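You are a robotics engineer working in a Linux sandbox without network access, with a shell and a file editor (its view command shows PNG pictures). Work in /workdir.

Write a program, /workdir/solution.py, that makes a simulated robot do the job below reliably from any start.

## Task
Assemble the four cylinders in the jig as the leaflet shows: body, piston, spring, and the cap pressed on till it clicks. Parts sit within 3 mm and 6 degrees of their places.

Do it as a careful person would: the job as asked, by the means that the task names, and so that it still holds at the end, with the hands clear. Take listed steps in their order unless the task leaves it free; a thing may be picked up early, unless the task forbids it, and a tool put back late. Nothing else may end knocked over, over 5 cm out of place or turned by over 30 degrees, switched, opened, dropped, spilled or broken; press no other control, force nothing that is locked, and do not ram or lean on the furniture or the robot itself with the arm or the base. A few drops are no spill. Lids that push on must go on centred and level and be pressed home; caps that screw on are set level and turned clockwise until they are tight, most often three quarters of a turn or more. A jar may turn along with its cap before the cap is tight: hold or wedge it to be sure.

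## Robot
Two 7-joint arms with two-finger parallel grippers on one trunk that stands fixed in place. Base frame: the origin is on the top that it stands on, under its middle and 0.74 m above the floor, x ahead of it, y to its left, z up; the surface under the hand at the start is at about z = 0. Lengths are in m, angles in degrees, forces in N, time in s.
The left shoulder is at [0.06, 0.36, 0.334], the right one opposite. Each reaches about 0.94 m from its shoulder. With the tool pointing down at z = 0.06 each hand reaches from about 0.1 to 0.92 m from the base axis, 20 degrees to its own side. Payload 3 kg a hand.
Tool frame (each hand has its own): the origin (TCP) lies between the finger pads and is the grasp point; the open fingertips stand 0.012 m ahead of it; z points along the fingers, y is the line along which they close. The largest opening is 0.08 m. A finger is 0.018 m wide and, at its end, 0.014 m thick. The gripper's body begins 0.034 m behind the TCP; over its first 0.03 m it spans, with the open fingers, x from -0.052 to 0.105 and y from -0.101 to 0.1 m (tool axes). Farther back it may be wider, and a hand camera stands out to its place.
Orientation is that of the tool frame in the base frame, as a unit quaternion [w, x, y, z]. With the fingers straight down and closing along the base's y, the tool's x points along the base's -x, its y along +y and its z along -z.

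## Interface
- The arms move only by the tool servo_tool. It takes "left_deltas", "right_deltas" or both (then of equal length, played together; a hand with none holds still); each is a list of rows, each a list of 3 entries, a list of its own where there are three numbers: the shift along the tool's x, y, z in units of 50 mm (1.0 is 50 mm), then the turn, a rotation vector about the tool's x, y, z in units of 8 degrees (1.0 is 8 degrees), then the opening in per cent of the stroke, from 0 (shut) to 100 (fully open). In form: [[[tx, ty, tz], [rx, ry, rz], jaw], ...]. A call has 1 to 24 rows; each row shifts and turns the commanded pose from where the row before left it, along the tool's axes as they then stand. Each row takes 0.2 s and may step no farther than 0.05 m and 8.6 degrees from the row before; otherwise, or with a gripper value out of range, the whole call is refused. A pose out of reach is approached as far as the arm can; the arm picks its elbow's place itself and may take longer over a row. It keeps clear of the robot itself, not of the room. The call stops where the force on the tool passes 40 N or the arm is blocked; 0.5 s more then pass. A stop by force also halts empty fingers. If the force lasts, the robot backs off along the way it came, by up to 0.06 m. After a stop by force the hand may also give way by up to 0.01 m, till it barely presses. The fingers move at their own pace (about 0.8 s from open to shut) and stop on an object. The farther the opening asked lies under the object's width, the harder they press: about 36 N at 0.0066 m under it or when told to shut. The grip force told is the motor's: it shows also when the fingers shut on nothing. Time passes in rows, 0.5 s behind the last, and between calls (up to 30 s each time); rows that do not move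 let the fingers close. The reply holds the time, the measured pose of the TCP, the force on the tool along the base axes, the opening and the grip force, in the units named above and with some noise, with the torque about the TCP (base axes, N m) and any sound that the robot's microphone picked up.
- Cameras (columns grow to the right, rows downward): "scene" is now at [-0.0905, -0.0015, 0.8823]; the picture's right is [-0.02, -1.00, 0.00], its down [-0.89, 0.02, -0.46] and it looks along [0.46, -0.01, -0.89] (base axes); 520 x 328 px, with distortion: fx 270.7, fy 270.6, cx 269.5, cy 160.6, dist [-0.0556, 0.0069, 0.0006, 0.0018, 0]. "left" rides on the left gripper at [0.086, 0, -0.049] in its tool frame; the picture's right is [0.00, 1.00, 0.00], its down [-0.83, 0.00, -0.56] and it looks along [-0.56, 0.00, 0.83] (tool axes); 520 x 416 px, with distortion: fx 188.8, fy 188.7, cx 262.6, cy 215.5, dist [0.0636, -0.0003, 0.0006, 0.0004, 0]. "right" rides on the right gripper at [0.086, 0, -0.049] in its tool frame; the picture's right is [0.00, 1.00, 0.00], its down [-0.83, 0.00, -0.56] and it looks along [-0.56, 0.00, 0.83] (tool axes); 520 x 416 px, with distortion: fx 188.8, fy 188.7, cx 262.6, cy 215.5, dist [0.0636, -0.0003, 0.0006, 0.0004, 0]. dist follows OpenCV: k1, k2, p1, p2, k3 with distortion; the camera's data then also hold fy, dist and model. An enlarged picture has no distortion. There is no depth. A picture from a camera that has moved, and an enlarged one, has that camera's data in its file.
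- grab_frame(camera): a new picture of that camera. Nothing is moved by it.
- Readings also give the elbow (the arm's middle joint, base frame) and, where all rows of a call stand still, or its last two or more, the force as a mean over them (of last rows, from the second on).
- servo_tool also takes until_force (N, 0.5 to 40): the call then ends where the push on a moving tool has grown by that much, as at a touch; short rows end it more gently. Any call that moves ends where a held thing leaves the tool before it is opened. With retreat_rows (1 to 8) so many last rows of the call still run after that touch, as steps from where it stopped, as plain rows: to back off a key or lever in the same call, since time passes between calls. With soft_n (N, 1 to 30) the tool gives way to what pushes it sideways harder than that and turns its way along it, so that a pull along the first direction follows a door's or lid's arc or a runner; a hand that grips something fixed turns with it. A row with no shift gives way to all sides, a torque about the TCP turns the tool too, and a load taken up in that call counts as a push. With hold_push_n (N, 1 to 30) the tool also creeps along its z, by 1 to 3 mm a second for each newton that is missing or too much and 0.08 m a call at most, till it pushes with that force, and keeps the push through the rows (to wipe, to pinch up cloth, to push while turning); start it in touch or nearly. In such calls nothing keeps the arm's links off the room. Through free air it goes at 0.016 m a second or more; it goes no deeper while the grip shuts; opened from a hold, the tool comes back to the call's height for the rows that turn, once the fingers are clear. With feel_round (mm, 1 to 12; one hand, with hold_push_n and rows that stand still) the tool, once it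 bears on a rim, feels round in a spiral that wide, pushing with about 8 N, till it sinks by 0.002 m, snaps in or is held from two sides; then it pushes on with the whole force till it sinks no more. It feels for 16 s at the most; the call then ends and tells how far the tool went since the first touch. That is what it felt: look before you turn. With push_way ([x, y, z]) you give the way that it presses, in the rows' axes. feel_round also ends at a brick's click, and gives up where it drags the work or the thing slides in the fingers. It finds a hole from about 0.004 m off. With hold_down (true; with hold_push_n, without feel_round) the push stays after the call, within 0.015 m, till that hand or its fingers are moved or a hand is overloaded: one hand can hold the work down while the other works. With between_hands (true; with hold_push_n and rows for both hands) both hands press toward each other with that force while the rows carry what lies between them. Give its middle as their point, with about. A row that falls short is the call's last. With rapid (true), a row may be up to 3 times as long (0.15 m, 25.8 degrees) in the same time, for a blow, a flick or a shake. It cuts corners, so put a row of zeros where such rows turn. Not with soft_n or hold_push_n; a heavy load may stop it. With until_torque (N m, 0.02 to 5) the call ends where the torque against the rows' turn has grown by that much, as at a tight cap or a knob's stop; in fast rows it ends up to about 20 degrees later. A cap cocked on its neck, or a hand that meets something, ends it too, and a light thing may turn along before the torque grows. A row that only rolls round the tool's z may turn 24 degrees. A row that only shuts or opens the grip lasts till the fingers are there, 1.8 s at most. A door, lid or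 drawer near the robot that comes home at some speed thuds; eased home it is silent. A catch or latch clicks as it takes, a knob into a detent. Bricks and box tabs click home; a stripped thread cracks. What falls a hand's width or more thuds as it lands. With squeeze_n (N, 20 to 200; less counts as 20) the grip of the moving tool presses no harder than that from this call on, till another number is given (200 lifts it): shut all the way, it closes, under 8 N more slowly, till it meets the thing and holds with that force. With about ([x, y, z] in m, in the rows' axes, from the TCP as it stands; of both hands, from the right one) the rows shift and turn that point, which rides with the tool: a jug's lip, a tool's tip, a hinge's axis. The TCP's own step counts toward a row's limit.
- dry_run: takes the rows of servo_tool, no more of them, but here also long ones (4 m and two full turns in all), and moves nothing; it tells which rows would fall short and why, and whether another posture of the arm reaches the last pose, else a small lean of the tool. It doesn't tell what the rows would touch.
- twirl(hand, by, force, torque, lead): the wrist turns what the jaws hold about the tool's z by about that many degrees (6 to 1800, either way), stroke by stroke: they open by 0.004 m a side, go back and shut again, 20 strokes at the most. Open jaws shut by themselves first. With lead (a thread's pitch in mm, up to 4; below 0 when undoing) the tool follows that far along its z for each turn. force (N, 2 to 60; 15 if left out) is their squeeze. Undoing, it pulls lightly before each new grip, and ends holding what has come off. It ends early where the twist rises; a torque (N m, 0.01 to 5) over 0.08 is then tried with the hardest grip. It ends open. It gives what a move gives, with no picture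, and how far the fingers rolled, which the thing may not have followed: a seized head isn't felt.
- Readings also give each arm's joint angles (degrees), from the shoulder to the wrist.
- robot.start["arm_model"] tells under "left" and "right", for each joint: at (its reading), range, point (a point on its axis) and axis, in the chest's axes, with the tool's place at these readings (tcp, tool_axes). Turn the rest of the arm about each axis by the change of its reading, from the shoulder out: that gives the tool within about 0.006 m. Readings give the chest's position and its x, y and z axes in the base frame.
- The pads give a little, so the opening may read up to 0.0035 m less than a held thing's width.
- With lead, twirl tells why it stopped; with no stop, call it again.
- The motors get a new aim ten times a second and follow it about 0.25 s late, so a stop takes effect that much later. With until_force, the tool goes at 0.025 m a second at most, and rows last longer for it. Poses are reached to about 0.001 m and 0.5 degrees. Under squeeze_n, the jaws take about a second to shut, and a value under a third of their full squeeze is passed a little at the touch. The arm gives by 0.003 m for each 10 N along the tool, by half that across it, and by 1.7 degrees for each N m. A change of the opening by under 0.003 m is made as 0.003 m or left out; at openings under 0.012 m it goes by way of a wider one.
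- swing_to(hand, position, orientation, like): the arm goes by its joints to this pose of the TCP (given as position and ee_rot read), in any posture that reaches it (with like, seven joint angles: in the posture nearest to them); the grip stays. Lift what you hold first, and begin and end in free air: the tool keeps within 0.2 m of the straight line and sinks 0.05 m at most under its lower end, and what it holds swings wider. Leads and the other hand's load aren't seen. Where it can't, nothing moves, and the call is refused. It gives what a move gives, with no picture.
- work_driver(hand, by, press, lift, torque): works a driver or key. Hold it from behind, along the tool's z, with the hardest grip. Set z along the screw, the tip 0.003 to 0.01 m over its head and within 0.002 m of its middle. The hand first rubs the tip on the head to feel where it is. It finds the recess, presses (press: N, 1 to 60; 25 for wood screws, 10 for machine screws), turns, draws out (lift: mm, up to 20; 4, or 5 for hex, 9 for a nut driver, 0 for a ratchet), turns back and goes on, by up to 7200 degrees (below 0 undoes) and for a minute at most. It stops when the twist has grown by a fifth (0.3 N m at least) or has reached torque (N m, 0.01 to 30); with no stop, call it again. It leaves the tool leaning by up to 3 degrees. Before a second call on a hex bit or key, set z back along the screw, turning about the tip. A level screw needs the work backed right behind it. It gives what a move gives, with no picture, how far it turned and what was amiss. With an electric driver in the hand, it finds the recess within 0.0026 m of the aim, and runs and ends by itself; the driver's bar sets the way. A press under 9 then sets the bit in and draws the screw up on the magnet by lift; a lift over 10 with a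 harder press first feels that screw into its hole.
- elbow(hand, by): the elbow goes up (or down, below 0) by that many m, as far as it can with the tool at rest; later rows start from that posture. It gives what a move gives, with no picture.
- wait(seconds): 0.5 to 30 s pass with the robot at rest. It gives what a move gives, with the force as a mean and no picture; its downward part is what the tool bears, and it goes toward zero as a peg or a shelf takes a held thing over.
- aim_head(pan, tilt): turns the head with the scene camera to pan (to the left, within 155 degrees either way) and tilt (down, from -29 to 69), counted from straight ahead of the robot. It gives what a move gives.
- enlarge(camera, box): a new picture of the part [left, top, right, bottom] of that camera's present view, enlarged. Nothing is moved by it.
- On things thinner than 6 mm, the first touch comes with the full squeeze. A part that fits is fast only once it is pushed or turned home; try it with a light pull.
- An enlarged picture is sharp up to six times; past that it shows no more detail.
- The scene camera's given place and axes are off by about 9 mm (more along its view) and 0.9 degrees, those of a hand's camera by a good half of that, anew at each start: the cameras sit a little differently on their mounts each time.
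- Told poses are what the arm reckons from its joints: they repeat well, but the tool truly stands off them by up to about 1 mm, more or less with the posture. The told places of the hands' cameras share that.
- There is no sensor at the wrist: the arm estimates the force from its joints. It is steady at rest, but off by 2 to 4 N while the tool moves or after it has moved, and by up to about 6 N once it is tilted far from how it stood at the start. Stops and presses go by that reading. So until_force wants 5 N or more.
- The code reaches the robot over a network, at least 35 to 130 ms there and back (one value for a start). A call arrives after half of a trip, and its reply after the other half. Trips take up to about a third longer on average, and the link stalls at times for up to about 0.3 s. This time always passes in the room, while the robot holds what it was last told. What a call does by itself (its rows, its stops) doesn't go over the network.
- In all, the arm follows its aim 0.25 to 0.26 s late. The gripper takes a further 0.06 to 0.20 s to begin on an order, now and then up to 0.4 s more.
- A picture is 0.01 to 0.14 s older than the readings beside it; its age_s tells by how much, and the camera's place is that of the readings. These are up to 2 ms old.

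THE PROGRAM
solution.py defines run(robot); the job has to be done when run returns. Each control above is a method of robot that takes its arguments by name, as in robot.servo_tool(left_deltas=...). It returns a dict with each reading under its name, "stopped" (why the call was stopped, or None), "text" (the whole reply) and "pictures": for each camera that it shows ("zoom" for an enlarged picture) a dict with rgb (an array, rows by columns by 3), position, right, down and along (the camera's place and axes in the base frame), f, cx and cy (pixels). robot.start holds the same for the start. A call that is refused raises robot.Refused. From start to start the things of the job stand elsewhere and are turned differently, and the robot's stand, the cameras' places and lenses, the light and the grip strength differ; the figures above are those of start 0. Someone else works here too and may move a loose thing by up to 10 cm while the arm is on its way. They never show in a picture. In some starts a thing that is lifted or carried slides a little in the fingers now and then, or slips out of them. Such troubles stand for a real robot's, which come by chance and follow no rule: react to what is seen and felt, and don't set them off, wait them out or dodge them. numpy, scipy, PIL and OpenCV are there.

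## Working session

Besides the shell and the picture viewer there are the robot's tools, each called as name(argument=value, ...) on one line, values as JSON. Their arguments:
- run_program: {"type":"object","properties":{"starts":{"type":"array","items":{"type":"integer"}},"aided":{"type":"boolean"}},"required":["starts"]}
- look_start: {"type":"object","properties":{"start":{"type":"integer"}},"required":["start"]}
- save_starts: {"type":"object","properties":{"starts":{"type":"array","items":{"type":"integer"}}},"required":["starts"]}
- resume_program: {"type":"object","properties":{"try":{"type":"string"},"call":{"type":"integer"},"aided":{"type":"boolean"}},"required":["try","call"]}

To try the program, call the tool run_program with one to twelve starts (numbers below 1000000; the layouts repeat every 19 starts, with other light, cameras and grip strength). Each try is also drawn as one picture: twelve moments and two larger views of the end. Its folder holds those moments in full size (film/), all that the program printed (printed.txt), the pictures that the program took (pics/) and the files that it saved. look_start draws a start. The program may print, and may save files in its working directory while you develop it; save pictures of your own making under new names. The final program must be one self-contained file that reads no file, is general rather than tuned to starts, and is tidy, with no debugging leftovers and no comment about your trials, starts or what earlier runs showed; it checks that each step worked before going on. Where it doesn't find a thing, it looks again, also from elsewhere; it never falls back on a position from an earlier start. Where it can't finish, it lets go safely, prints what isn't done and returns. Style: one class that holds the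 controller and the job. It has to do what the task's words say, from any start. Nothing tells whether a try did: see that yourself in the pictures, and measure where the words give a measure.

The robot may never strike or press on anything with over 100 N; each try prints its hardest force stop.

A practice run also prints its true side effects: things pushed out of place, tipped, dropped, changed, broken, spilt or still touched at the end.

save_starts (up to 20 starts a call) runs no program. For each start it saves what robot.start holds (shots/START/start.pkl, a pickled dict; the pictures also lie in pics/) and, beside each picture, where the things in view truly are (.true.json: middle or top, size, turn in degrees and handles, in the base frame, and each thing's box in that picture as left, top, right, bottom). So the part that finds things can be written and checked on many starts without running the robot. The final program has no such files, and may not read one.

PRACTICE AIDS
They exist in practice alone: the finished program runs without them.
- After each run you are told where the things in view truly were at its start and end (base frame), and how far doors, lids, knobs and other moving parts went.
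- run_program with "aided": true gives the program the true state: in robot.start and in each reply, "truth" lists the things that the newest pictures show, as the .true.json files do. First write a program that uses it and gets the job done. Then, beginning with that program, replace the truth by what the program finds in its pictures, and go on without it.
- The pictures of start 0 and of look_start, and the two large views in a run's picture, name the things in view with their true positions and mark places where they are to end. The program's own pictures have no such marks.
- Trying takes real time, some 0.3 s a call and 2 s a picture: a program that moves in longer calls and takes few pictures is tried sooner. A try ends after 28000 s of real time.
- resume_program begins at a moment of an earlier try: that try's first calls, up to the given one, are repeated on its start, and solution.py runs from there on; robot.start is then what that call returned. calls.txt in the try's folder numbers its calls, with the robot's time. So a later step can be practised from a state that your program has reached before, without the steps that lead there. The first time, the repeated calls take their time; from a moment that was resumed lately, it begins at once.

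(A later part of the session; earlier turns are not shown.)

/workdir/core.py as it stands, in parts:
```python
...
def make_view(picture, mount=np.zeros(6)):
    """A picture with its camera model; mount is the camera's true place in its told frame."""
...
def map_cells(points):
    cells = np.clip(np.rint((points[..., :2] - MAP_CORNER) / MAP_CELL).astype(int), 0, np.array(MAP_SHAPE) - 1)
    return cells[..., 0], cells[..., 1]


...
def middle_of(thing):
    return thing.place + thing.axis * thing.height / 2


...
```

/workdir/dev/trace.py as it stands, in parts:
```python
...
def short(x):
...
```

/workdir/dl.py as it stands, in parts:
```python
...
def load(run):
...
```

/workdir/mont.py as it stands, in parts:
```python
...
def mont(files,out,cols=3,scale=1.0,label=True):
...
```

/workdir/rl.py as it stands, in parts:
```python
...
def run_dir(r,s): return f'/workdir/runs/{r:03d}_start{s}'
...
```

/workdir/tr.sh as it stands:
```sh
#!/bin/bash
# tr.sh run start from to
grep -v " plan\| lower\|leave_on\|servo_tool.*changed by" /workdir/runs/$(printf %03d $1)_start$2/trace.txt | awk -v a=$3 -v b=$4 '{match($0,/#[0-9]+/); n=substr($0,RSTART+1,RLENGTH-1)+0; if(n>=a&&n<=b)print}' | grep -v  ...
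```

```bash
cd /workdir && ./tr.sh 28 34 381 700 250; grep -h "left the tool\|changed by" runs/028*/trace.txt | cut -c1-260
```

```text
    #381-383 t=531 measure[right, [<black piston [377.3, 232.1, 12.5] ax[-0.72, -0.63, -0.31]>], 0.0180, 56.1724] -> [<black piston [376.6, 231.5, 12.5] ax[-0.71, -0.64, -0.31]>] | off truth [0.8, -0.9, -2.5] tilt 108
    #383-391 t=546 grip[<black piston [376.6, 231.5, 12.5] ax[-0.71, -0.64, -0.31]>, right, [354.0, 211.2, 16.8], R(yaw 42 tilt 15)] -> None held None holds False
  #391-411 t=564 search_near[right, black piston, [377.3, 232.1, 12.5]] -> None <black piston [377.7, 231.6, 13.6] ax[-0.71, -0.63, -0.31]>
#381-411 t=564 add_part[1] -> None stacks [2, 1, 1, 1] clicked []
    #411-415 t=575 measure[right, [<black piston [377.7, 231.6, 13.6] ax[-0.71, -0.63, -0.31]>], 0.0180, -138.2881] -> [<black piston [376.7, 231.4, 13.6] ax[-0.71, -0.64, -0.31]>] | off truth [0.9, -0.9, -1.5] tilt 108
    #415-421 t=587 grip[<black piston [376.7, 231.4, 13.6] ax[-0.71, -0.64, -0.31]>, right, [354.1, 211.1, 15.8], R(yaw -138 tilt 0)] -> None held <black piston [30.5, -0.1, 1.7] ax[-0.95, 0.0, 0.3]> holds True
  #421-426 t=598 put_down[right] -> None
#411-426 t=598 add_part[1] -> None stacks [2, 1, 1, 1] clicked []
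    #426-430 t=610 measure[right, [<black piston [194.1, 24.3, 14.5] ax[-0.5, -0.86, 0.0]>], 0.0180, 74.8448] -> None
  #430-452 t=630 search_near[right, black piston, [194.1, 24.3, 14.5]] -> None <black piston [197.1, 11.5, 13.6] ax[-0.64, -0.71, -0.31]>
#426-452 t=630 add_part[1] -> None stacks [2, 1, 1, 1] clicked []
    #452-454 t=636 measure[right, [<black piston [197.1, 11.5, 13.6] ax[-0.64, -0.71, -0.31]>], 0.0180, 48.0338] -> [<black piston [196.7, 12.3, 13.6] ax[-0.62, -0.72, -0.31]>] | off truth [1.6, 0.3, -1.4] tilt 108
    #454-460 t=648 grip[<black piston [196.7, 12.3, 13.6] ax[-0.62, -0.72, -0.31]>, right, [176.8, -10.6, 14.8], R(yaw 49 tilt 30)] -> None held <black piston [-27.2, -0.0, -13.9] ax[0.67, 0.0, 0.74]> holds True
  #460-465 t=656 put_down[right] -> None
#452-465 t=656 add_part[1] -> None stacks [2, 1, 1, 1] clicked []
    #468-472 t=668 measure[left, [<black piston [175.0, 25.0, 14.5] ax[-0.5, -0.86, 0.0]>], 0.0180, 74.8171] -> None
  #472-492 t=683 search_near[left, black piston, [175.0, 25.0, 14.5]] -> None <black piston [164.7, 21.0, 14.3] ax[-0.35, -0.89, -0.31]>
#465-492 t=683 add_part[1] -> None stacks [2, 1, 1, 1] clicked []
    #495-499 t=702 measure[right, [<black piston [164.7, 21.0, 14.3] ax[-0.35, -0.89, -0.31]>], 0.0180, -111.3957] -> [<black piston [164.9, 20.7, 14.3] ax[-0.35, -0.89, -0.31]>] | off truth [1.2, -0.6, -0.7] tilt 108
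    #499-507 t=721 grip[<black piston [164.9, 20.7, 14.3] ax[-0.35, -0.89, -0.31]>, right, [153.8, -7.7, 12.6], R(yaw -111 tilt 0)] -> None held <black piston [30.0, -0.2, -1.2] ax[-0.95, 0.0, 0.31]> holds True
  #509 swing_to REFUSED it found no way there; nothing moved
  #510 swing_to REFUSED it found no way there; nothing moved
  #513 swing_to REFUSED it found no way there; nothing moved
  #507-523 t=748 put_down[right] -> None
#492-523 t=748 add_part[1] -> None stacks [2, 1, 1, 1] clicked []
        #526-526 t=757 travel[left, [213.9, 61.5, 96.9], R(yaw 61 tilt 22)] -> False
    #526-530 t=763 measure[left, [<black piston [193.4, 24.9, 14.5] ax[-0.49, -0.87, 0.0]>], 0.0180, 60.6990] -> None
  #530-550 t=777 search_near[left, black piston, [193.4, 24.9, 14.5]] -> None <black piston [190.0, 14.1, 13.4] ax[-0.44, -0.84, -0.31]>
#523-550 t=777 add_part[1] -> None stacks [2, 1, 1, 1] clicked []
    #553-557 t=792 measure[right, [<black piston [190.0, 14.1, 13.4] ax[-0.44, -0.84, -0.31]>], 0.0180, 47.2838] -> [<black piston [190.2, 13.9, 13.4] ax[-0.44, -0.84, -0.31]>] | off truth [1.7, -0.5, -1.6] tilt 108
    #557-563 t=805 grip[<black piston [190.2, 13.9, 13.4] ax[-0.44, -0.84, -0.31]>, right, [176.2, -13.1, 14.6], R(yaw 47 tilt 30)] -> None held <black piston [-26.4, 7.8, -13.4] ax[0.64, -0.24, 0.73]> holds True
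  #563-568 t=813 put_down[right] -> None
#550-568 t=813 add_part[1] -> None stacks [2, 1, 1, 1] clicked []
    #571-575 t=824 measure[left, [<black piston [167.0, 28.2, 14.5] ax[-0.27, -0.96, 0.0]>], 0.0180, -105.6587] -> None
  #575-582 t=829 search_near[left, black piston, [167.0, 28.2, 14.5]] -> None <black piston [172.4, 20.0, 13.4] ax[-0.48, -0.82, -0.31]> <black piston [-9.9, 31.8, 20.6] ax[0.95, -0.04, -0.31]>
#568-582 t=829 add_part[2] -> None stacks [2, 1, 1, 1] clicked []
    #585-589 t=842 measure[right, [<black piston [172.4, 20.0, 13.4] ax[-0.48, -0.82, -0.31]>], 0.0180, -120.2826] -> [<black piston [172.9, 20.1, 13.4] ax[-0.48, -0.82, -0.31]>] | off truth [1.6, 0.1, -1.7] tilt 108
    #589-595 t=856 grip[<black piston [172.9, 20.1, 13.4] ax[-0.48, -0.82, -0.31]>, right, [157.7, -6.2, 14.5], R(yaw 45 tilt 30)] -> None held <black piston [-26.2, 7.8, -13.1] ax[0.64, -0.24, 0.73]> holds True
  #595-600 t=864 put_down[right] -> None
#582-600 t=864 add_part[2] -> None stacks [2, 1, 1, 1] clicked []
    #603-607 t=882 measure[left, [<black piston [199.8, 0.7, 14.5] ax[-0.72, -0.69, 0.0]>], 0.0180, 58.9738] -> None
  #607-614 t=887 search_near[left, black piston, [199.8, 0.7, 14.5]] -> None <black piston [-9.9, 31.8, 20.6] ax[0.95, -0.04, -0.31]> <black piston [200.1, -8.2, 14.2] ax[-0.83, -0.47, -0.31]>
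#600-614 t=887 add_part[2] -> None stacks [2, 1, 1, 1] clicked []
    #617-621 t=899 measure[right, [<black piston [200.1, -8.2, 14.2] ax[-0.83, -0.47, -0.31]>], 0.0180, -150.4461] -> [<black piston [200.3, -8.6, 14.2] ax[-0.82, -0.48, -0.31]>] | off truth [1.2, -0.9, -0.9] tilt 108
    #621-627 t=911 grip[<black piston [200.3, -8.6, 14.2] ax[-0.82, -0.48, -0.31]>, right, [173.9, -23.9, 15.3], R(yaw 30 tilt 30)] -> None held <black piston [-28.0, 0.0, -14.1] ax[0.67, -0.0, 0.75]> holds True
  #627-632 t=919 put_down[right] -> None
#614-632 t=919 add_part[2] -> None stacks [2, 1, 1, 1] clicked []
    #632-634 t=922 measure[right, [<black piston [205.8, 15.3, 14.5] ax[-0.86, -0.5, 0.0]>], 0.0180, 30.3000] -> None
  #634-641 t=927 search_near[right, black piston, [205.8, 15.3, 14.5]] -> None <black piston [-9.9, 31.8, 20.6] ax[0.95, -0.04, -0.31]> <black piston [202.1, 9.8, 13.2] ax[-0.83, -0.47, -0.31]>
#632-641 t=927 add_part[2] -> None stacks [2, 1, 1, 1] clicked []
    #641-643 t=930 measure[right, [<black piston [202.1, 9.8, 13.2] ax[-0.83, -0.47, -0.31]>], 0.0180, 29.6256] -> [<black piston [201.5, 9.5, 13.2] ax[-0.83, -0.47, -0.31]>] | off truth [0.5, -0.7, -1.8] tilt 108
    #643-649 t=943 grip[<black piston [201.5, 9.5, 13.2] ax[-0.83, -0.47, -0.31]>, right, [175.1, -5.6, 14.4], R(yaw 30 tilt 30)] -> None held <black piston [-27.2, -0.2, -13.6] ax[0.67, 0.01, 0.74]> holds True
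  #649-654 t=951 put_down[right] -> None
#641-654 t=951 add_part[2] -> None stacks [2, 1, 1, 1] clicked []
    #654-656 t=954 measure[right, [<black piston [204.8, 14.2, 14.5] ax[-0.87, -0.49, 0.0]>], 0.0180, 29.5639] -> None
  #656-676 t=971 search_near[right, black piston, [204.8, 14.2, 14.5]] -> None <black piston [-9.9, 31.8, 20.6] ax[0.95, -0.04, -0.31]>
#654-676 t=971 add_part[2] -> None stacks [2, 1, 1, 1] clicked []
        #690-690 t=984 travel[right, [-174.6, -96.7, 259.8], R(yaw 180 tilt 36)] -> False
        #690-690 t=984 travel[right, [-204.3, -100.8, 322.4], R(yaw 180 tilt 22)] -> False
        #690-690 t=984 travel[right, [-183.7, -100.8, 309.8], R(yaw 180 tilt 36)] -> False
        #690-690 t=984 travel[right, [-215.3, -105.7, 382.4], R(yaw 180 tilt 22)] -> False
        #690-690 t=984 travel[right, [-194.7, -105.7, 369.8], R(yaw 180 tilt 36)] -> False
      #690-690 t=984 look_down[right, [-69.9, -68.2, 0.0], 0.3500, 0] -> False
  #676-693 t=988 search_near[right, black piston, [-9.9, 31.8, 20.6]] -> None 
#676-693 t=988 add_part[2] -> None stacks [2, 1, 1, 1] clicked []
  #693-777 t=1062 search_all[] -> None <cap [447.8, -268.6, 3.8] UP> <cap [383.5, -290.4, 3.5] UP> <cap [318.8, -312.5, 3.2] UP> <cap [254.9, -334.0, 4.0] UP> <silver piston [386.7, -151.4, 3.5] UP> <spring [390.8, -182.8, 4.0] UP> <spring [436.8, 20
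#693-777 t=1062 add_part[2] -> None stacks [2, 1, 1, 1] clicked []
  #162 servo_tool t=210.4 left p=[0.2984, 0.1143, 0.0433] F=[0.0, -0.9, 2.1] op=0.0383/25.3 q=[ 22.  14.  21. 155.  -4.  27.  16.] stop=stopped in row 9 (left hand): the force on the tool changed by as much []
  #200 servo_tool t=272.4 left p=[0.2973, -0.0218, 0.0422] F=[0.6, -1.0, 0.7] op=0.0383/24.9 q=[ 56.  20.   2. 145.  -2.  15. -61.] stop=stopped in row 9 (left hand): the force on the tool changed by as much []
  #218 servo_tool t=302.1 left p=[0.2982, 0.1831, 0.0573] F=[-1.7, -0.6, 0.2] op=0.0067/36.7 q=[ 58.  12. -21. 153.  10.  46.  -3.] stop=stopped in row 23 (left hand): the force on the tool changed by as muc []
  #236 servo_tool t=332.1 left p=[0.2976, 0.1141, 0.0561] F=[0.1, -1.8, 1.1] op=0.0068/32.9 q=[ 64.  11. -17. 156.  16.  30.   2.] stop=stopped in row 24 (left hand): the force on the tool changed by as muc []
  #254 servo_tool t=362.6 left p=[0.2978, 0.0455, 0.0534] F=[0.7, -0.7, 1.3] op=0.007/29.8 q=[ 61.  14.  -6. 156.   9.  11. -29.] stop=stopped in row 23 (left hand): the force on the tool changed by as muc []
  #272 servo_tool t=388.2 left p=[0.2977, -0.0229, 0.0709] F=[-0.8, -0.3, 1.0] op=0.007/28.8 q=[ 61.  15.  -2. 146.   3.  18. -34.] stop=stopped in row 11 (left hand): the force on the tool changed by as muc []
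  #276 servo_tool t=392.5 left p=[0.2981, -0.0239, 0.0724] F=[1.1, -0.7, 2.7] op=0.007/29.3 q=[ 61.  15.  -2. 146.   2.  18. -34.] stop=stopped in row 8 (left hand): the force on the tool changed by as much []
  #339 servo_tool t=511.3 left p=[0.1802, -0.0002, 0.0218] F=[-0.3, 0.2, 1.0] op=0.0121/25.2 q=[ 44.  36.  23. 124.  -7.  68.  15.] stop=stopped in row 11 (left hand): the force on the tool changed by as muc []
  #412 servo_tool t=650.6 right p=[0.2995, 0.1855, 0.0571] F=[-0.6, -0.5, -0.5] op=0.0391/27.2 q=[ 59.  61.  14.  65. -15. 100.  -0.] stop=stopped in row 20 (right hand): the force on the tool changed by as mu []
  #421 servo_tool t=665.8 right p=[0.299, 0.1827, 0.0623] F=[0.3, -1.3, 0.1] op=0.0131/0.0 q=[ 41.  36.  25. 116. -26.  34. -52.] stop=stopped in row 5 (right hand): the force on the tool changed by as muc ['heard: snap']
  #443 servo_tool t=700.1 right p=[0.2989, 0.1159, 0.0566] F=[0.3, 0.0, -1.3] op=0.039/26.7 q=[ 48.  40.  19. 104. -18.  70.   2.] stop=stopped in row 21 (right hand): the force on the tool changed by as mu []
  #452 servo_tool t=713.0 right p=[0.2998, 0.1149, 0.0623] F=[0.2, -0.8, 1.0] op=0.013/0.1 q=[ 53.  26.  10. 130. -10.  25.  55.] stop=stopped in row 5 (right hand): the force on the tool changed by as muc ['heard: snap']
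  #499 servo_tool t=802.0 left p=[0.2971, 0.0462, 0.061] F=[0.1, 0.4, 3.1] op=0.0377/24.9 q=[  51.   13.    2.  150.   -4.   27. -184.] stop=stopped in row 21 (left hand): the force on the tool changed by as muc []
  #512 servo_tool t=823.4 left p=[0.2981, 0.0459, 0.0615] F=[-0.1, -1.0, 1.7] op=0.0146/0.1 q=[  46.   12.    6.  156.   -5.   12. -184.] stop=stopped in row 6 (left hand): the force on the tool changed by as much []
  #543 servo_tool t=868.9 left p=[0.2976, -0.0205, 0.0616] F=[0.6, -0.3, 0.2] op=0.0154/0.3 q=[  72.   17.  -12.  146.   11.   17. -115.] stop=stopped in row 7 (left hand): the force on the tool changed by as much []
  #147 servo_tool t=185.5 right p=[0.2984, 0.1825, 0.0405] F=[-0.4, 0.6, 1.8] op=0.0394/28.6 q=[ 61.  35.   5. 116.  -7.  29.  56.] stop=stopped in row 9 (right hand): the force on the tool changed by as muc []
  #169 servo_tool t=225.1 left p=[0.2989, 0.1129, 0.044] F=[-0.9, 1.9, -0.3] op=0.0387/28.9 q=[ 24.  14.  20. 155. -10.  28.   8.] stop=stopped in row 10 (left hand): the force on the tool changed by as muc []
  #191 servo_tool t=264.2 right p=[0.2973, 0.0465, 0.0454] F=[-0.5, -0.1, 0.1] op=0.039/30.1 q=[ 42.  29.  12. 125.  16.  51.  25.] stop=stopped in row 9 (right hand): the force on the tool changed by as muc []
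  #209 servo_tool t=295.2 right p=[0.2971, -0.0221, 0.0456] F=[0.8, -0.4, 0.6] op=0.0387/29.0 q=[ 44.  24.   5. 134.  19.  50.  18.] stop=stopped in row 10 (right hand): the force on the tool changed by as mu []
  #227 servo_tool t=325.3 right p=[0.2982, 0.1825, 0.0581] F=[-0.2, -0.6, 1.2] op=0.0069/28.4 q=[ 56.  37.   9. 106.   4.  49.  31.] stop=stopped in row 23 (right hand): the force on the tool changed by as mu []
  #245 servo_tool t=355.7 right p=[0.297, 0.1133, 0.056] F=[0.8, -0.7, 1.3] op=0.0069/28.5 q=[ 52.  31.  11. 119.  -6.  46.   8.] stop=stopped in row 23 (right hand): the force on the tool changed by as mu []
  #263 servo_tool t=384.8 right p=[0.2969, 0.0472, 0.0547] F=[0.8, -1.5, 2.4] op=0.0067/30.4 q=[ 52.  20.   6. 142.  -8.  18.  21.] stop=stopped in row 23 (right hand): the force on the tool changed by as mu []
  #281 servo_tool t=412.9 right p=[0.2969, -0.022, 0.0547] F=[0.3, -0.1, 2.0] op=0.0069/28.6 q=[ 46.  15.   7. 152.  -8.  13.  16.] stop=stopped in row 23 (right hand): the force on the tool changed by as mu []
  #344 servo_tool t=512.1 right p=[0.4787, -0.0611, 0.0196] F=[1.1, -0.2, 2.9] op=0.0282/0.1 q=[ 40.  32.   1. 126. -56.  38. -38.] stop=stopped in row 15 (right hand): the force on the tool changed by as mu []
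  #385 servo_tool t=585.7 right p=[0.2974, 0.1831, 0.0593] F=[1.2, -0.1, 2.7] op=0.0382/28.1 q=[ 59.  58.  13.  70. -14.  96.  -0.] stop=stopped in row 21 (right hand): the force on the tool changed by as mu []
  #394 servo_tool t=599.4 right p=[0.2979, 0.1817, 0.0616] F=[1.8, -0.2, 1.7] op=0.0144/0.0 q=[ 58.  32.   8. 117.  -7.  31.  41.] stop=stopped in row 6 (right hand): the force on the tool changed by as muc ['heard: snap']
  #424 servo_tool t=651.7 left p=[0.2991, 0.1128, 0.0565] F=[0.3, 2.0, 0.5] op=0.0387/29.0 q=[  45.    9.    1.  158.   -0.   23. -179.] stop=stopped in row 21 (left hand): the force on the tool changed by as muc []
  #437 servo_tool t=676.3 right p=[0.2986, 0.1133, 0.0616] F=[0.4, -1.2, 1.5] op=0.0142/0.1 q=[ 40.  27.  21. 130. -21.  26.  48.] stop=stopped in row 6 (right hand): the force on the tool changed by as muc ['heard: snap']
  #464 servo_tool t=724.4 left p=[0.2984, 0.0462, 0.0537] F=[-1.1, 1.6, 0.5] op=0.0384/29.3 q=[ 49.  13.   3. 156.  -4.  11.  56.] stop=stopped in row 21 (left hand): the force on the tool changed by as muc []
  #473 servo_tool t=735.9 left p=[0.2994, 0.046, 0.0622] F=[-2.0, 0.6, 1.1] op=0.0134/0.1 q=[ 48.  12.   4. 156.  -4.  13.  56.] stop=stopped in row 5 (left hand): the force on the tool changed by as much []
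  #497 servo_tool t=773.9 left p=[0.2992, -0.0224, 0.0538] F=[-0.9, 0.5, -0.4] op=0.0381/28.0 q=[ 53.  18.   4. 146.  -4.  16.  76.] stop=stopped in row 20 (left hand): the force on the tool changed by as muc []
  #506 servo_tool t=784.6 left p=[0.3006, -0.0219, 0.062] F=[-0.2, 1.8, 1.1] op=0.0142/0.4 q=[ 52.  17.   5. 146.  -4.  17.  76.] stop=stopped in row 5 (left hand): the force on the tool changed by as much ['heard: snap']
  #140 servo_tool t=180.6 right p=[0.2987, 0.1832, 0.0417] F=[-1.2, -0.4, 0.5] op=0.0392/29.1 q=[ 59.  35.   7. 116.  -9.  29.  42.] stop=stopped in row 9 (right hand): the force on the tool changed by as muc []
< truncated lines 101-121 >
...0.2131, 0.0235] F=[-2.4, 1.0, 0.6] op=0.0209/0.1 q=[65. 50. -4. 89. 10. 56. 13.] stop=stopped in row 14 (right hand): the force on the tool changed by as mu []
  #521 servo_tool t=744.8 right p=[0.1795, 0.0002, 0.0269] F=[-2.9, -0.4, 2.4] op=0.0069/29.3 q=[  59.   22.   11.  143.   -1.   37. -170.] stop=stopped in row 10 (right hand): the force on the tool changed by as mu []
  #1023 servo_tool t=1362.9 right p=[0.2994, 0.1821, 0.0617] F=[-1.7, 0.0, 1.3] op=0.0144/0.0 q=[  51.   33.   14.  117.  -15.   32. -119.] stop=stopped in row 6 (right hand): the force on the tool changed by as muc ['heard: snap']
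  #1049 servo_tool t=1411.3 left p=[0.2985, -0.0223, 0.0536] F=[-0.3, -2.0, -0.3] op=0.0391/29.5 q=[ 39.  20.  16. 145. -18.  17.  42.] stop=stopped in row 21 (left hand): the force on the tool changed by as muc []
  #1058 servo_tool t=1422.6 left p=[0.2988, -0.0226, 0.0617] F=[-0.7, -1.5, 0.3] op=0.014/0.1 q=[ 40.  18.  15. 146. -16.  18.  54.] stop=stopped in row 6 (left hand): the force on the tool changed by as much ['heard: snap']
  #132 servo_tool t=165.9 right p=[0.2989, -0.1169, 0.0446] F=[-1.0, 1.0, 2.8] op=0.0392/28.8 q=[ 51.  12.  -5. 156.   3.  27.  -2.] stop=stopped in row 10 (right hand): the force on the tool changed by as mu []
  #190 servo_tool t=273.8 left p=[0.2986, -0.3214, 0.0441] F=[-0.3, 0.7, 2.1] op=0.0394/29.4 q=[54. 60. 20. 70. -7. 60. 55.] stop=stopped in row 10 (left hand): the force on the tool changed by as muc []
  #251 servo_tool t=384.5 right p=[0.2997, -0.2537, 0.0554] F=[-1.3, 0.8, 1.1] op=0.0068/28.5 q=[ 13.   2.  10. 170.  -5.  23.  -1.] stop=stopped in row 23 (right hand): the force on the tool changed by as mu []
  #269 servo_tool t=413.8 right p=[0.3008, -0.3229, 0.0571] F=[0.2, 1.0, 0.1] op=0.0068/28.8 q=[  2.  12.   4. 155.   4.  54.   3.] stop=stopped in row 23 (right hand): the force on the tool changed by as mu []
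  #338 servo_tool t=531.9 right p=[0.431, 0.0958, 0.0246] F=[-0.8, 0.2, 1.7] op=0.0282/0.2 q=[ 73.  38. -21. 122. -22.  14.  84.] stop=stopped in row 14 (right hand): the force on the tool changed by as mu []
  #356 servo_tool t=561.0 right p=[0.46, 0.0896, 0.0252] F=[-0.7, 1.2, 1.5] op=0.0266/0.1 q=[ 62.  47.  -4.  98. -41.  61. -38.] stop=stopped in row 10 (right hand): the force on the tool changed by as mu []
  #377 servo_tool t=599.6 left p=[0.4595, 0.0964, 0.0244] F=[-0.2, 1.8, 3.8] op=0.0282/0.0 q=[  43.   28.   -4.  135.   91.   12. -119.] stop=stopped in row 10 (left hand): the force on the tool changed by as muc []
  #396 servo_tool t=630.3 left p=[0.4603, 0.0861, 0.0235] F=[-2.2, -1.1, 1.8] op=0.0266/0.1 q=[  42.   28.  -10.  145.  -19.   -8. -152.] stop=stopped in row 10 (left hand): the force on the tool changed by as muc []
  #417 servo_tool t=665.3 right p=[0.4601, 0.0893, 0.0251] F=[-0.1, 0.7, 2.9] op=0.0271/0.3 q=[ 52.  44.   6. 104. -58.  58. -38.] stop=stopped in row 8 (right hand): the force on the tool changed by as muc []
  #436 servo_tool t=698.6 left p=[0.4632, 0.0868, 0.024] F=[-0.8, 1.1, 0.2] op=0.0266/0.0 q=[ 34.  30.  -5. 146. -20. -16.  10.] stop=stopped in row 14 (left hand): the force on the tool changed by as muc []
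  #497 servo_tool t=809.0 left p=[0.2973, -0.1164, 0.0615] F=[-1.5, 0.3, 0.3] op=0.0141/0.3 q=[ 40.  28.  21. 130. -22.  26.  49.] stop=stopped in row 5 (left hand): the force on the tool changed by as much []
  #522 servo_tool t=855.9 right p=[0.2994, -0.186, 0.057] F=[-0.6, 1.6, 1.7] op=0.0385/29.1 q=[ 15.  12.  18. 154.  -2.  45.   6.] stop=stopped in row 21 (right hand): the force on the tool changed by as mu []
  #532 servo_tool t=875.4 left p=[0.2973, -0.1856, 0.0615] F=[-0.5, 0.0, 1.3] op=0.0141/0.0 q=[ 40.  36.  26. 116. -27.  34.  10.] stop=stopped in row 6 (left hand): the force on the tool changed by as much []
  #558 servo_tool t=920.9 right p=[0.3002, -0.254, 0.0571] F=[-0.6, 1.7, 2.2] op=0.0385/28.9 q=[ 12.   8.  10. 160.   3.  43.   4.] stop=stopped in row 21 (right hand): the force on the tool changed by as mu []
  #569 servo_tool t=943.4 left p=[0.2975, -0.2529, 0.0615] F=[-1.0, -0.1, 1.6] op=0.0141/0.1 q=[ 54.  42.  16. 101. -17.  40.  79.] stop=stopped in row 6 (left hand): the force on the tool changed by as much ['heard: snap']
  #598 servo_tool t=989.0 right p=[0.3001, -0.322, 0.0573] F=[-1.0, 2.7, 1.7] op=0.0385/29.0 q=[  1.  12.   1. 156.  14.  54.   5.] stop=stopped in row 20 (right hand): the force on the tool changed by as mu []
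  #131 servo_tool t=166.2 right p=[0.2984, 0.0813, 0.0419] F=[-0.6, 0.8, 1.8] op=0.0383/31.8 q=[ 29.  30.  28. 133. -20.  25.  73.] stop=stopped in row 9 (right hand): the force on the tool changed by as muc []
  #151 servo_tool t=199.6 right p=[0.2982, 0.0154, 0.0417] F=[-0.8, 1.4, 0.9] op=0.0386/31.5 q=[ 61.  20.  -2. 146.   3.  14. -64.] stop=stopped in row 9 (right hand): the force on the tool changed by as muc []
  #169 servo_tool t=230.2 right p=[0.2982, -0.054, 0.046] F=[-0.9, 0.5, 0.3] op=0.0389/32.0 q=[  58.   14.   -4.  156.    7.   10. -163.] stop=stopped in row 7 (right hand): the force on the tool changed by as muc []
  #190 servo_tool t=269.2 right p=[0.298, -0.1225, 0.0429] F=[0.2, 2.1, 2.6] op=0.0386/31.6 q=[ 51.  12.  -5. 156.  -6.  26.  -8.] stop=stopped in row 9 (right hand): the force on the tool changed by as muc []
  #208 servo_tool t=299.1 right p=[0.2986, 0.0826, 0.0597] F=[-0.1, 0.4, 2.0] op=0.0067/32.0 q=[ 60.  34.   2. 111.  -1.  65.   2.] stop=stopped in row 22 (right hand): the force on the tool changed by as mu []
  #399 servo_tool t=654.6 left p=[0.2958, 0.0822, 0.0577] F=[0.4, 0.1, 3.2] op=0.0377/31.6 q=[  68.   14.  -19.  149.   26.   38. -170.] stop=stopped in row 20 (left hand): the force on the tool changed by as muc []
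  #412 servo_tool t=674.5 left p=[0.2973, 0.0815, 0.0619] F=[0.5, 0.6, 2.1] op=0.0139/0.0 q=[  50.    9.   -0.  161.    1.   10. -162.] stop=stopped in row 4 (left hand): the force on the tool changed by as much ['heard: snap']
  #442 servo_tool t=733.2 left p=[0.2978, 0.0134, 0.0618] F=[0.4, -1.9, 2.7] op=0.0142/0.1 q=[  64.   14.   -7.  152.    7.   14. -145.] stop=stopped in row 5 (left hand): the force on the tool changed by as much []
  #467 servo_tool t=776.6 right p=[0.2989, -0.0524, 0.055] F=[0.7, 0.6, 3.3] op=0.038/32.2 q=[ 34.  13.  14. 156. -18.  11. -25.] stop=stopped in row 20 (right hand): the force on the tool changed by as mu []
  #476 servo_tool t=787.2 right p=[0.2985, -0.0525, 0.0619] F=[-0.7, 2.4, 1.9] op=0.0142/0.0 q=[ 32.  12.  17. 157. -17.  12. -26.] stop=stopped in row 6 (right hand): the force on the tool changed by as muc ['heard: snap']
  #497 servo_tool t=821.4 right p=[0.2972, -0.1227, 0.0553] F=[0.4, 1.2, 1.4] op=0.038/32.0 q=[ 26.  10.  17. 157.   0.  27.  12.] stop=stopped in row 20 (right hand): the force on the tool changed by as mu []
  #510 servo_tool t=846.7 left p=[0.2978, -0.1227, 0.0618] F=[-0.7, 1.3, 2.9] op=0.0142/0.3 q=[ 37.  29.  24. 128. -26.  28.   7.] stop=stopped in row 6 (left hand): the force on the tool changed by as much []
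  #141 servo_tool t=185.3 right p=[0.2482, 0.1822, 0.0435] F=[-0.6, 1.6, 1.3] op=0.0392/30.3 q=[ 72.  33.  -1. 120.   2.  27.  25.] stop=stopped in row 10 (right hand): the force on the tool changed by as mu []
  #205 servo_tool t=312.3 right p=[0.2489, -0.0187, 0.0506] F=[-0.7, -1.2, 0.0] op=0.0381/29.8 q=[  64.   15.   -2.  150.    1.   26. -180.] stop=stopped in row 6 (right hand): the force on the tool changed by as muc []
  #384 servo_tool t=549.0 left p=[0.2501, -0.0221, 0.0554] F=[0.3, 0.6, 3.1] op=0.007/29.6 q=[ 38.  18.  21. 149. -24.  16.  81.] stop=stopped in row 22 (left hand): the force on the tool changed by as muc []
  #479 servo_tool t=713.3 right p=[0.2481, 0.1828, 0.0572] F=[-2.6, -0.3, 0.6] op=0.0385/29.4 q=[61. 44. 10. 94. -2. 72. 11.] stop=stopped in row 21 (right hand): the force on the tool changed by as mu []
  #488 servo_tool t=724.6 right p=[0.2487, 0.1822, 0.0611] F=[-1.3, 0.0, -0.8] op=0.0133/0.0 q=[ 65.  30.   6. 121.  -6.  29.  30.] stop=stopped in row 6 (right hand): the force on the tool changed by as muc ['heard: snap']
  #511 servo_tool t=760.4 right p=[0.2474, 0.1153, 0.0569] F=[-2.3, -0.9, 1.2] op=0.0385/30.0 q=[57. 43. 11. 98. -2. 81.  9.] stop=stopped in row 20 (right hand): the force on the tool changed by as mu []
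  #520 servo_tool t=772.9 right p=[0.2476, 0.1145, 0.0612] F=[-0.1, 0.4, 0.5] op=0.0137/0.1 q=[ 47.  25.  19. 134. -20.  24. -37.] stop=stopped in row 7 (right hand): the force on the tool changed by as muc ['heard: snap']
  #546 servo_tool t=816.7 left p=[0.2504, 0.0464, 0.0578] F=[0.8, -0.7, 2.1] op=0.0385/29.8 q=[ 36.  19.   8. 144.  45.  53.  20.] stop=stopped in row 20 (left hand): the force on the tool changed by as muc []
  #558 servo_tool t=835.4 right p=[0.2495, 0.0464, 0.0615] F=[-1.6, 0.7, -0.2] op=0.0137/0.1 q=[ 36.  19.  24. 145. -24.  19.  22.] stop=stopped in row 5 (right hand): the force on the tool changed by as muc ['heard: snap']
  #581 servo_tool t=870.8 right p=[0.2487, -0.0214, 0.0561] F=[-1.9, -1.2, -0.1] op=0.0381/29.9 q=[ 64.  13.  -2. 151. -27.  27. -32.] stop=stopped in row 21 (right hand): the force on the tool changed by as mu []
  #590 servo_tool t=882.0 right p=[0.2498, -0.0226, 0.0616] F=[-0.6, 0.0, 0.1] op=0.0144/0.1 q=[ 59.  11.   2. 158.  -1.  11. -29.] stop=stopped in row 5 (right hand): the force on the tool changed by as muc ['heard: snap']
  #157 servo_tool t=214.6 right p=[0.2984, 0.1147, 0.0436] F=[-0.8, 0.1, 1.6] op=0.0392/27.1 q=[ 51.  30.   8. 140. -15.  -9.  -2.] stop=stopped in row 10 (right hand): the force on the tool changed by as mu []
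  #197 servo_tool t=288.4 left p=[0.2984, -0.0242, 0.0491] F=[0.9, 1.2, -3.0] op=0.0392/27.6 q=[ 45.  36.  20. 115. -29.  74.  -5.] stop=stopped in row 8 (left hand): the force on the tool changed by as much []
  #240 servo_tool t=371.7 right p=[0.2995, 0.1148, 0.0565] F=[-1.0, 0.9, 1.7] op=0.0068/29.1 q=[ 60.  30.   4. 119.  -7.  46.  -6.] stop=stopped in row 24 (right hand): the force on the tool changed by as mu []
  #276 servo_tool t=433.2 right p=[0.2981, -0.0213, 0.0576] F=[0.1, 0.3, 1.2] op=0.0068/29.6 q=[ 54.  14.   1. 152.   0.  13.  10.] stop=stopped in row 22 (right hand): the force on the tool changed by as mu []
  #355 servo_tool t=583.3 left p=[0.1801, -0.0196, 0.0174] F=[-0.1, 1.4, -1.1] op=0.0122/24.9 q=[  54.   24.   13.  142.   14.   33. -156.] stop=stopped in row 10 (left hand): the force on the tool changed by as muc []
  #392 servo_tool t=649.6 left p=[0.2975, 0.1829, 0.0582] F=[0.7, 0.7, -2.0] op=0.0382/24.9 q=[ 48.  11. -14. 154.  17.  46.   4.] stop=stopped in row 20 (left hand): the force on the tool changed by as muc []
  #405 servo_tool t=673.0 right p=[0.2979, 0.1845, 0.0616] F=[-0.5, -0.6, 1.7] op=0.0137/0.1 q=[ 39.  36.  27. 116. -28.  34.  -5.] stop=stopped in row 6 (right hand): the force on the tool changed by as muc []
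  #432 servo_tool t=722.9 left p=[0.2986, 0.1128, 0.0574] F=[2.7, -0.9, -1.5] op=0.0385/27.6 q=[ 18.  11.  27. 155. -26.  31.  -6.] stop=stopped in row 21 (left hand): the force on the tool changed by as muc []
  #443 servo_tool t=745.0 right p=[0.298, 0.1151, 0.0616] F=[-1.4, 0.2, 1.9] op=0.0137/0.2 q=[ 34.  29.  27. 129. -28.  28. -37.] stop=stopped in row 6 (right hand): the force on the tool changed by as muc ['heard: snap']
  #476 servo_tool t=794.7 right p=[0.2981, 0.047, 0.0615] F=[-0.9, 0.7, 0.2] op=0.013/0.1 q=[ 64.  19.  -3. 142.   4.  19. -33.] stop=stopped in row 4 (right hand): the force on the tool changed by as muc ['heard: snap']
  #503 servo_tool t=837.5 left p=[0.3012, -0.0204, 0.059] F=[0.0, 0.6, -1.3] op=0.0378/24.7 q=[ 50.  23.  -0. 133.  42.  48.  29.] stop=stopped in row 20 (left hand): the force on the tool changed by as muc []
  #512 servo_tool t=851.8 left p=[0.2979, -0.0217, 0.0614] F=[-1.1, -0.5, 1.0] op=0.0133/0.2 q=[ 55.  17.   2. 146.  -2.  17.   0.] stop=stopped in row 6 (left hand): the force on the tool changed by as much ['heard: snap']
  #121 servo_tool t=166.0 right p=[0.3685, 0.1806, 0.0949] F=[-0.1, 1.9, -1.0] op=0.0/23.8 q=[ 31.  37.  30. 110. -28.  41.  18.] stop=stopped in row 5 (right hand): the held thing left the tool; the comma []
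  #145 servo_tool t=199.0 right p=[0.2981, 0.0821, 0.0422] F=[-0.5, 0.7, 1.9] op=0.0389/32.5 q=[ 60.  25.   2. 136.  -2.  19.  93.] stop=stopped in row 9 (right hand): the force on the tool changed by as muc []
  #163 servo_tool t=228.2 right p=[0.2979, 0.0137, 0.0416] F=[-0.5, 0.7, 1.5] op=0.0383/33.2 q=[ 46.  20.   9. 146. -13.  14.  37.] stop=stopped in row 9 (right hand): the force on the tool changed by as muc []
  #181 servo_tool t=257.2 right p=[0.2978, -0.0534, 0.042] F=[-0.3, 1.1, 3.2] op=0.038/32.9 q=[ 47.  15.   4. 156.  -8.   9.  73.] stop=stopped in row 10 (right hand): the force on the tool changed by as mu []
  #201 servo_tool t=291.4 right p=[0.2984, -0.1215, 0.0447] F=[0.2, 1.3, 0.5] op=0.0386/32.4 q=[ 50.  12.  -4. 156.   1.  26.  -1.] stop=stopped in row 9 (right hand): the force on the tool changed by as muc []
  #245 servo_tool t=373.4 left p=[0.2969, 0.0146, 0.0544] F=[1.3, 1.0, 0.8] op=0.0069/33.1 q=[ 72.  16. -13. 151.  15.  14. -91.] stop=stopped in row 23 (left hand): the force on the tool changed by as muc []
  #263 servo_tool t=399.3 left p=[0.2978, -0.0527, 0.0708] F=[0.3, 0.1, 0.1] op=0.0/25.7 q=[ 75.  19. -13. 141.  11.  21. -97.] stop=stopped in row 9 (left hand): the held thing left the tool; the comman []
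  #544 servo_tool t=697.1 left p=[0.2975, -0.1217, 0.0563] F=[1.6, 0.2, 2.0] op=0.0069/33.5 q=[ 35.  30.  26. 128. -28.  28.  24.] stop=stopped in row 23 (left hand): the force on the tool changed by as muc []
  #622 servo_tool t=846.1 left p=[0.2986, 0.0827, 0.0566] F=[1.2, -0.4, 2.3] op=0.0386/32.4 q=[  49.   11.    0.  155.    8.   24. -168.] stop=stopped in row 21 (left hand): the force on the tool changed by as muc []
  #635 servo_tool t=867.1 left p=[0.2993, 0.082, 0.0614] F=[1.5, 0.6, 0.9] op=0.0145/0.1 q=[  51.    9.   -1.  161.    2.   10. -177.] stop=stopped in row 6 (left hand): the force on the tool changed by as much []
  #660 servo_tool t=912.9 left p=[0.2976, 0.0146, 0.0548] F=[0.5, -1.1, 2.9] op=0.0383/32.9 q=[  52.   16.    3.  147.   18.   24. -142.] stop=stopped in row 21 (left hand): the force on the tool changed by as muc []
  #669 servo_tool t=930.3 left p=[0.2988, 0.0143, 0.0614] F=[1.3, 0.0, 1.6] op=0.0145/0.3 q=[  54.   14.    1.  152.   -0.   14. -140.] stop=stopped in row 6 (left hand): the force on the tool changed by as much ['heard: snap']
  #691 servo_tool t=965.8 left p=[0.2972, -0.1215, 0.0571] F=[1.3, 0.3, 1.7] op=0.038/33.0 q=[  60.   26.    0.  137.  -20.    1. -160.] stop=stopped in row 21 (left hand): the force on the tool changed by as muc []
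  #700 servo_tool t=979.7 left p=[0.2981, -0.1234, 0.0612] F=[1.2, -0.5, 1.1] op=0.0139/0.0 q=[  62.   26.    2.  129.   -2.   25. -145.] stop=stopped in row 7 (left hand): the force on the tool changed by as much ['heard: snap']
```

```bash
cd /workdir && ./tr.sh 28 40 336 445 230 | grep -v "line_up"; ./tr.sh 28 47 236 270 230 | cut -c1-230; ./tr.sh 28 56 110 125
```

```text
  #342-349 t=543 search_near[right, spring, [429.2, 95.8, 11.0]] -> None <spring [465.7, 78.7, 7.0] ax[-0.31, 0.95, 0.0]>
    #349-352 t=552 measure[right, [<spring [465.7, 78.7, 7.0] ax[-0.31, 0.95, 0.0]>], 0.0180, 123.0011] -> [<spring [465.3, 78.8, 7.0] ax[-0.34, 0.94, 0.0]>] | off truth [0.9, -2.7, -3.0] tilt 90
    #352-358 t=563 grip[<spring [465.3, 78.8, 7.0] ax[-0.34, 0.94, 0.0]>, right, [464.6, 82.9, 16.4], R(yaw 125 tilt 42)] -> None held None holds False
  #358-366 t=574 search_near[right, spring, [465.7, 78.7, 7.0]] -> None <spring [468.4, 78.9, 7.0] ax[-0.31, 0.95, 0.0]>
#349-366 t=574 add_part[3] -> None stacks [3, 3, 3, 2] clicked []
    #369-371 t=587 measure[left, [<spring [468.4, 78.9, 7.0] ax[-0.31, 0.95, 0.0]>], 0.0180, -71.9989] -> [<spring [465.3, 80.1, 7.0] ax[-0.34, 0.94, 0.0]>] | off truth [-0.1, -0.3, -3.0] tilt 90
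    #371-379 t=602 grip[<spring [465.3, 80.1, 7.0] ax[-0.34, 0.94, 0.0]>, left, [460.6, 93.3, 15.9], R(yaw -70 tilt -20)] -> None held None holds False
  #379-388 t=612 search_near[left, spring, [468.4, 78.9, 7.0]] -> None <spring [465.5, 80.8, 7.0] ax[-0.31, 0.95, 0.0]>
#366-388 t=612 add_part[3] -> None stacks [3, 3, 3, 2] clicked []
    #388-392 t=622 measure[left, [<spring [465.5, 80.8, 7.0] ax[-0.31, 0.95, 0.0]>], 0.0180, 153.0011] -> [<spring [464.7, 79.1, 7.0] ax[-0.34, 0.94, 0.0]>] | off truth [-0.7, -1.3, -3.0] tilt 90
    #392-398 t=633 grip[<spring [464.7, 79.1, 7.0] ax[-0.34, 0.94, 0.0]>, left, [462.3, 85.7, 15.4], R(yaw 155 tilt 15)] -> None held None holds False
  #398-407 t=644 search_near[left, spring, [465.5, 80.8, 7.0]] -> None <spring [465.5, 80.9, 7.0] ax[-0.31, 0.95, 0.0]>
#388-407 t=644 add_part[3] -> None stacks [3, 3, 3, 2] clicked []
    #410-413 t=657 measure[right, [<spring [465.5, 80.9, 7.0] ax[-0.31, 0.95, 0.0]>], 0.0180, 138.0011] -> [<spring [467.2, 78.1, 7.0] ax[-0.31, 0.95, 0.0]>] | off truth [1.1, -2.2, -3.0] tilt 90
    #413-419 t=668 grip[<spring [467.2, 78.1, 7.0] ax[-0.31, 0.95, 0.0]>, right, [465.1, 84.8, 16.4], R(yaw 138 tilt 42)] -> None held None holds False
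  #419-427 t=678 search_near[right, spring, [465.5, 80.9, 7.0]] -> None <spring [468.6, 78.5, 7.0] ax[-0.31, 0.95, 0.0]>
#407-427 t=678 add_part[3] -> None stacks [3, 3, 3, 2] clicked []
    #430-432 t=690 measure[left, [<spring [468.6, 78.5, 7.0] ax[-0.31, 0.95, 0.0]>], 0.0180, -41.9989] -> [<spring [466.4, 80.5, 7.0] ax[-0.34, 0.94, 0.0]>] | off truth [0.0, 0.1, -3.0] tilt 90
    #432-439 t=703 grip[<spring [466.4, 80.5, 7.0] ax[-0.34, 0.94, 0.0]>, left, [464.0, 87.1, 19.9], R(yaw -40 tilt -20)] -> None held <spring [-0.3, -3.5, 18.3] ax[0.81, 0.5, -0.29]> holds True
  #439-444 t=714 put_down[left] -> None
#427-444 t=714 add_part[3] -> None stacks [3, 3, 3, 2] clicked []
    #444-446 t=717 measure[left, [<spring [504.0, 139.1, 0.0] UP>], 0.0180, -15.0000] -> [<spring [513.3, 139.6, 0.0] UP>] | off truth [-0.7, 0.6, 0.0] tilt 0
#444-464 t=748 add_part[3] -> None stacks [3, 3, 3, 3] clicked []
    #237-239 t=374 measure[right, [<red body [248.3, 114.6, 14.0] UP>], 0.0060, 14.9996] -> [<red body [248.5, 113.3, 14.0] UP>] | off truth [1.5, -0.7, -0.5] tilt 0
    #240-241 t=376 line_up -> [248.3, 114.0, 14.0] held <black piston [0.6, 0.1, 38.1] ax[0.0, -0.0, -1.0]> holds True | off truth [1.3, -0.3, -1.2] tilt 0 was <black piston [0.6, 0.1, 37.9] ax[0.0, -0.0, -1.0]> shift [-0.2, 0.7, 
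  #237-244 t=384 insert[right, 1] -> True
  #247-267 t=404 search_near[right, black piston, [563.7, -194.6, 17.9]] -> None 
#247-267 t=404 add_part[2] -> None stacks [2, 2, 1, 1] clicked []
  #267-349 t=482 search_all[] -> None <cap [413.9, -275.1, 4.4] UP> <cap [279.8, -295.6, 4.3] UP> <cap [346.8, -285.3, 4.3] UP> <cap [212.3, -305.7, 3.7] UP> <spring [302.3, 113.7, 0.0] UP> <spring [446.5, 103.8, 0.0] UP> <spring 
#267-369 t=523 add_part[2] -> None stacks [2, 2, 2, 1] clicked []
    #111-115 t=154 measure[right, [<black body [367.8, 180.2, 27.6] UP>], 0.0180, 45.0000] -> [<black body [368.2, 180.1, 27.6] UP>] | off truth [0.2, 0.1, -0.9] tilt 0
  #121 servo_tool t=166.0 right p=[0.3685, 0.1806, 0.0949] F=[-0.1, 1.9, -1.0] op=0.0/23.8 q=[ 31.  37.  30. 110. -28.  41.  18.] stop=stopped in row 5 (right hand): the held thing left the tool; the comma []
    #115-121 t=166 grip[<black body [368.2, 180.1, 27.6] UP>, right, [368.2, 180.1, 55.6], R(yaw 60 tilt 0)] -> None held <black body [0.7, -0.1, 28.8] ax[0.0, 0.0, -1.0]> holds False
  #121-128 t=172 search_near[right, black body, [368.5, 180.6, 94.9]] -> None <black body [361.4, 287.6, 3.9] UP> <black body [380.0, 184.4, 27.0] UP>
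#111-128 t=172 add_part[0] -> None stacks [0, 0, 0, 0] clicked []
```

```bash
cd /workdir && cat t67.py; cat mont.py; python3 - <<'EOF'
from rl import *
from mont import mont
ims=[]
for s in (40,47):
    L=load(run_dir(28,s)); b=np.float32([l for l in L if 'bench' in l][0]['bench']); parts=[l for l in L if 'bench' in l][0]['parts']
    im=cv2.applyColorMap(np.uint8(np.clip(np.sqrt(b/0.15),0,1)*255),cv2.COLORMAP_JET)
    for t in parts:
        c=map_cells(middle_of(t)); cv2.circle(im,(int(c[1]),int(c[0])),3,(255,255,255),1)
    im=im[160:460,120:720][::-1,::-1]; ims.append(cv2.resize(im,None,fx=1.5,fy=1.5))
    sc=[l for l in L if 'pic' in l and l['cam']=='scene'][0]; ims.append(cv2.resize(bgr(make_view(sc['pic']))[40:260,40:480],(900,450)))
    print([short(t) for t in parts if 'piston' in t.name or 'spring' in t.name])
mont(ims,'v/a.png',2,0.9)
EOF
```

```text
import sys
from rl import *
r,s,n=map(int,sys.argv[1:4]); h=sys.argv[4]; L=load(run_dir(r,s)); a=rebuild(L,n,s)
a.bench=with_stock(a.bench,calls(L,'survey')[0]['parts']+a.seats); a.update_map()
place,axes=a.pose(h); q=a.joints(h)
H=np.clip(a.heights/0.25,0,1)**0.5; im=cv2.applyColorMap(np.uint8(H*255),cv2.COLORMAP_JET)
im=cv2.resize(im,None,fx=3,fy=3,interpolation=cv2.INTER_NEAREST)
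P=place+a.hand_skin@axes.T
px=lambda p:tuple(((p[:2]-MAP_CORNER)/MAP_CELL*3).astype(int)[::-1].tolist())
for p in P[P[:,2]<0.08]: cv2.circle(im,px(p),1,(255,255,255),-1)
pts=a.chain(h,q)[2]; print(np.round(pts*1e3), a.arm_room(h,q), a.tool_room(place,axes,a.hand_skin))
for p,p2 in zip(pts,np.vstack([pts[1:],place])): cv2.line(im,px(p),px(p2),(255,0,255),2); cv2.circle(im,px(p),6,(255,0,255),-1)
c=px(place)[::-1]
cv2.imwrite('v/a.png',im[max(c[0]-550,0):c[0]+250,max(c[1]-700,0):c[1]+400][::-1,::-1])
import sys,cv2,numpy as np
def mont(files,out,cols=3,scale=1.0,label=True):
    ims=[cv2.imread(f) if isinstance(f,str) else f for f in files]
    h=max(i.shape[0] for i in ims); w=max(i.shape[1] for i in ims)
    T=[]
    for f,i in zip(files,ims):
        t=np.zeros((h,w,3),np.uint8); t[:i.shape[0],:i.shape[1]]=i
        if scale!=1: t=cv2.resize(t,None,fx=scale,fy=scale,interpolation=cv2.INTER_CUBIC if scale>1 else cv2.INTER_AREA)
        if label and isinstance(f,str): cv2.putText(t,f.split('/')[-1][:-4],(3,12),0,0.4,(0,255,255),1)
        T.append(t)
    while len(T)%cols: T.append(T[0]*0)
    cv2.imwrite(out,np.vstack([np.hstack(T[j:j+cols]) for j in range(0,len(T),cols)]))
if __name__=='__main__':
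    mont(sys.argv[4:],sys.argv[1],int(sys.argv[2]),float(sys.argv[3]))
['<silver piston [368.7, -441.9, 3.8] ax[0.0, 0.0, 1.0]>', '<silver piston [428.5, -441.5, 4.1] ax[0.0, 0.0, 1.0]>', '<black piston [308.6, -442.6, 2.3] ax[0.0, 0.0, 1.0]>', '<black piston [488.9, -441.2, 3.1] ax[0.0, 0.0, 1.0]>', '<spring [482.5, -167.1, 0.0] ax[0.0, 0.0, 1.0]>', '<spring [506.9, -661.7, 0.0] ax[0.0, 0.0, 1.0]>', '<spring [145.5, -22.2, 0.0] ax[0.0, 0.0, 1.0]>', '<spring [429.2, 95.8, 11.0] ax[1.0, -0.03, 0.0]>']
['<silver piston [309.5, -155.7, 5.1] ax[0.0, 0.0, 1.0]>', '<black piston [369.8, -155.6, 3.3] ax[0.0, 0.0, 1.0]>', '<black piston [563.7, -194.6, 17.9] ax[-0.93, 0.18, -0.31]>', '<spring [302.3, 113.7, 0.0] ax[0.0, 0.0, 1.0]>', '<spring [446.5, 103.8, 0.0] ax[0.0, 0.0, 1.0]>', '<spring [131.6, 198.0, 0.0] ax[0.0, 0.0, 1.0]>', '<spring [389.1, -57.0, 0.0] ax[0.0, 0.0, 1.0]>']
```

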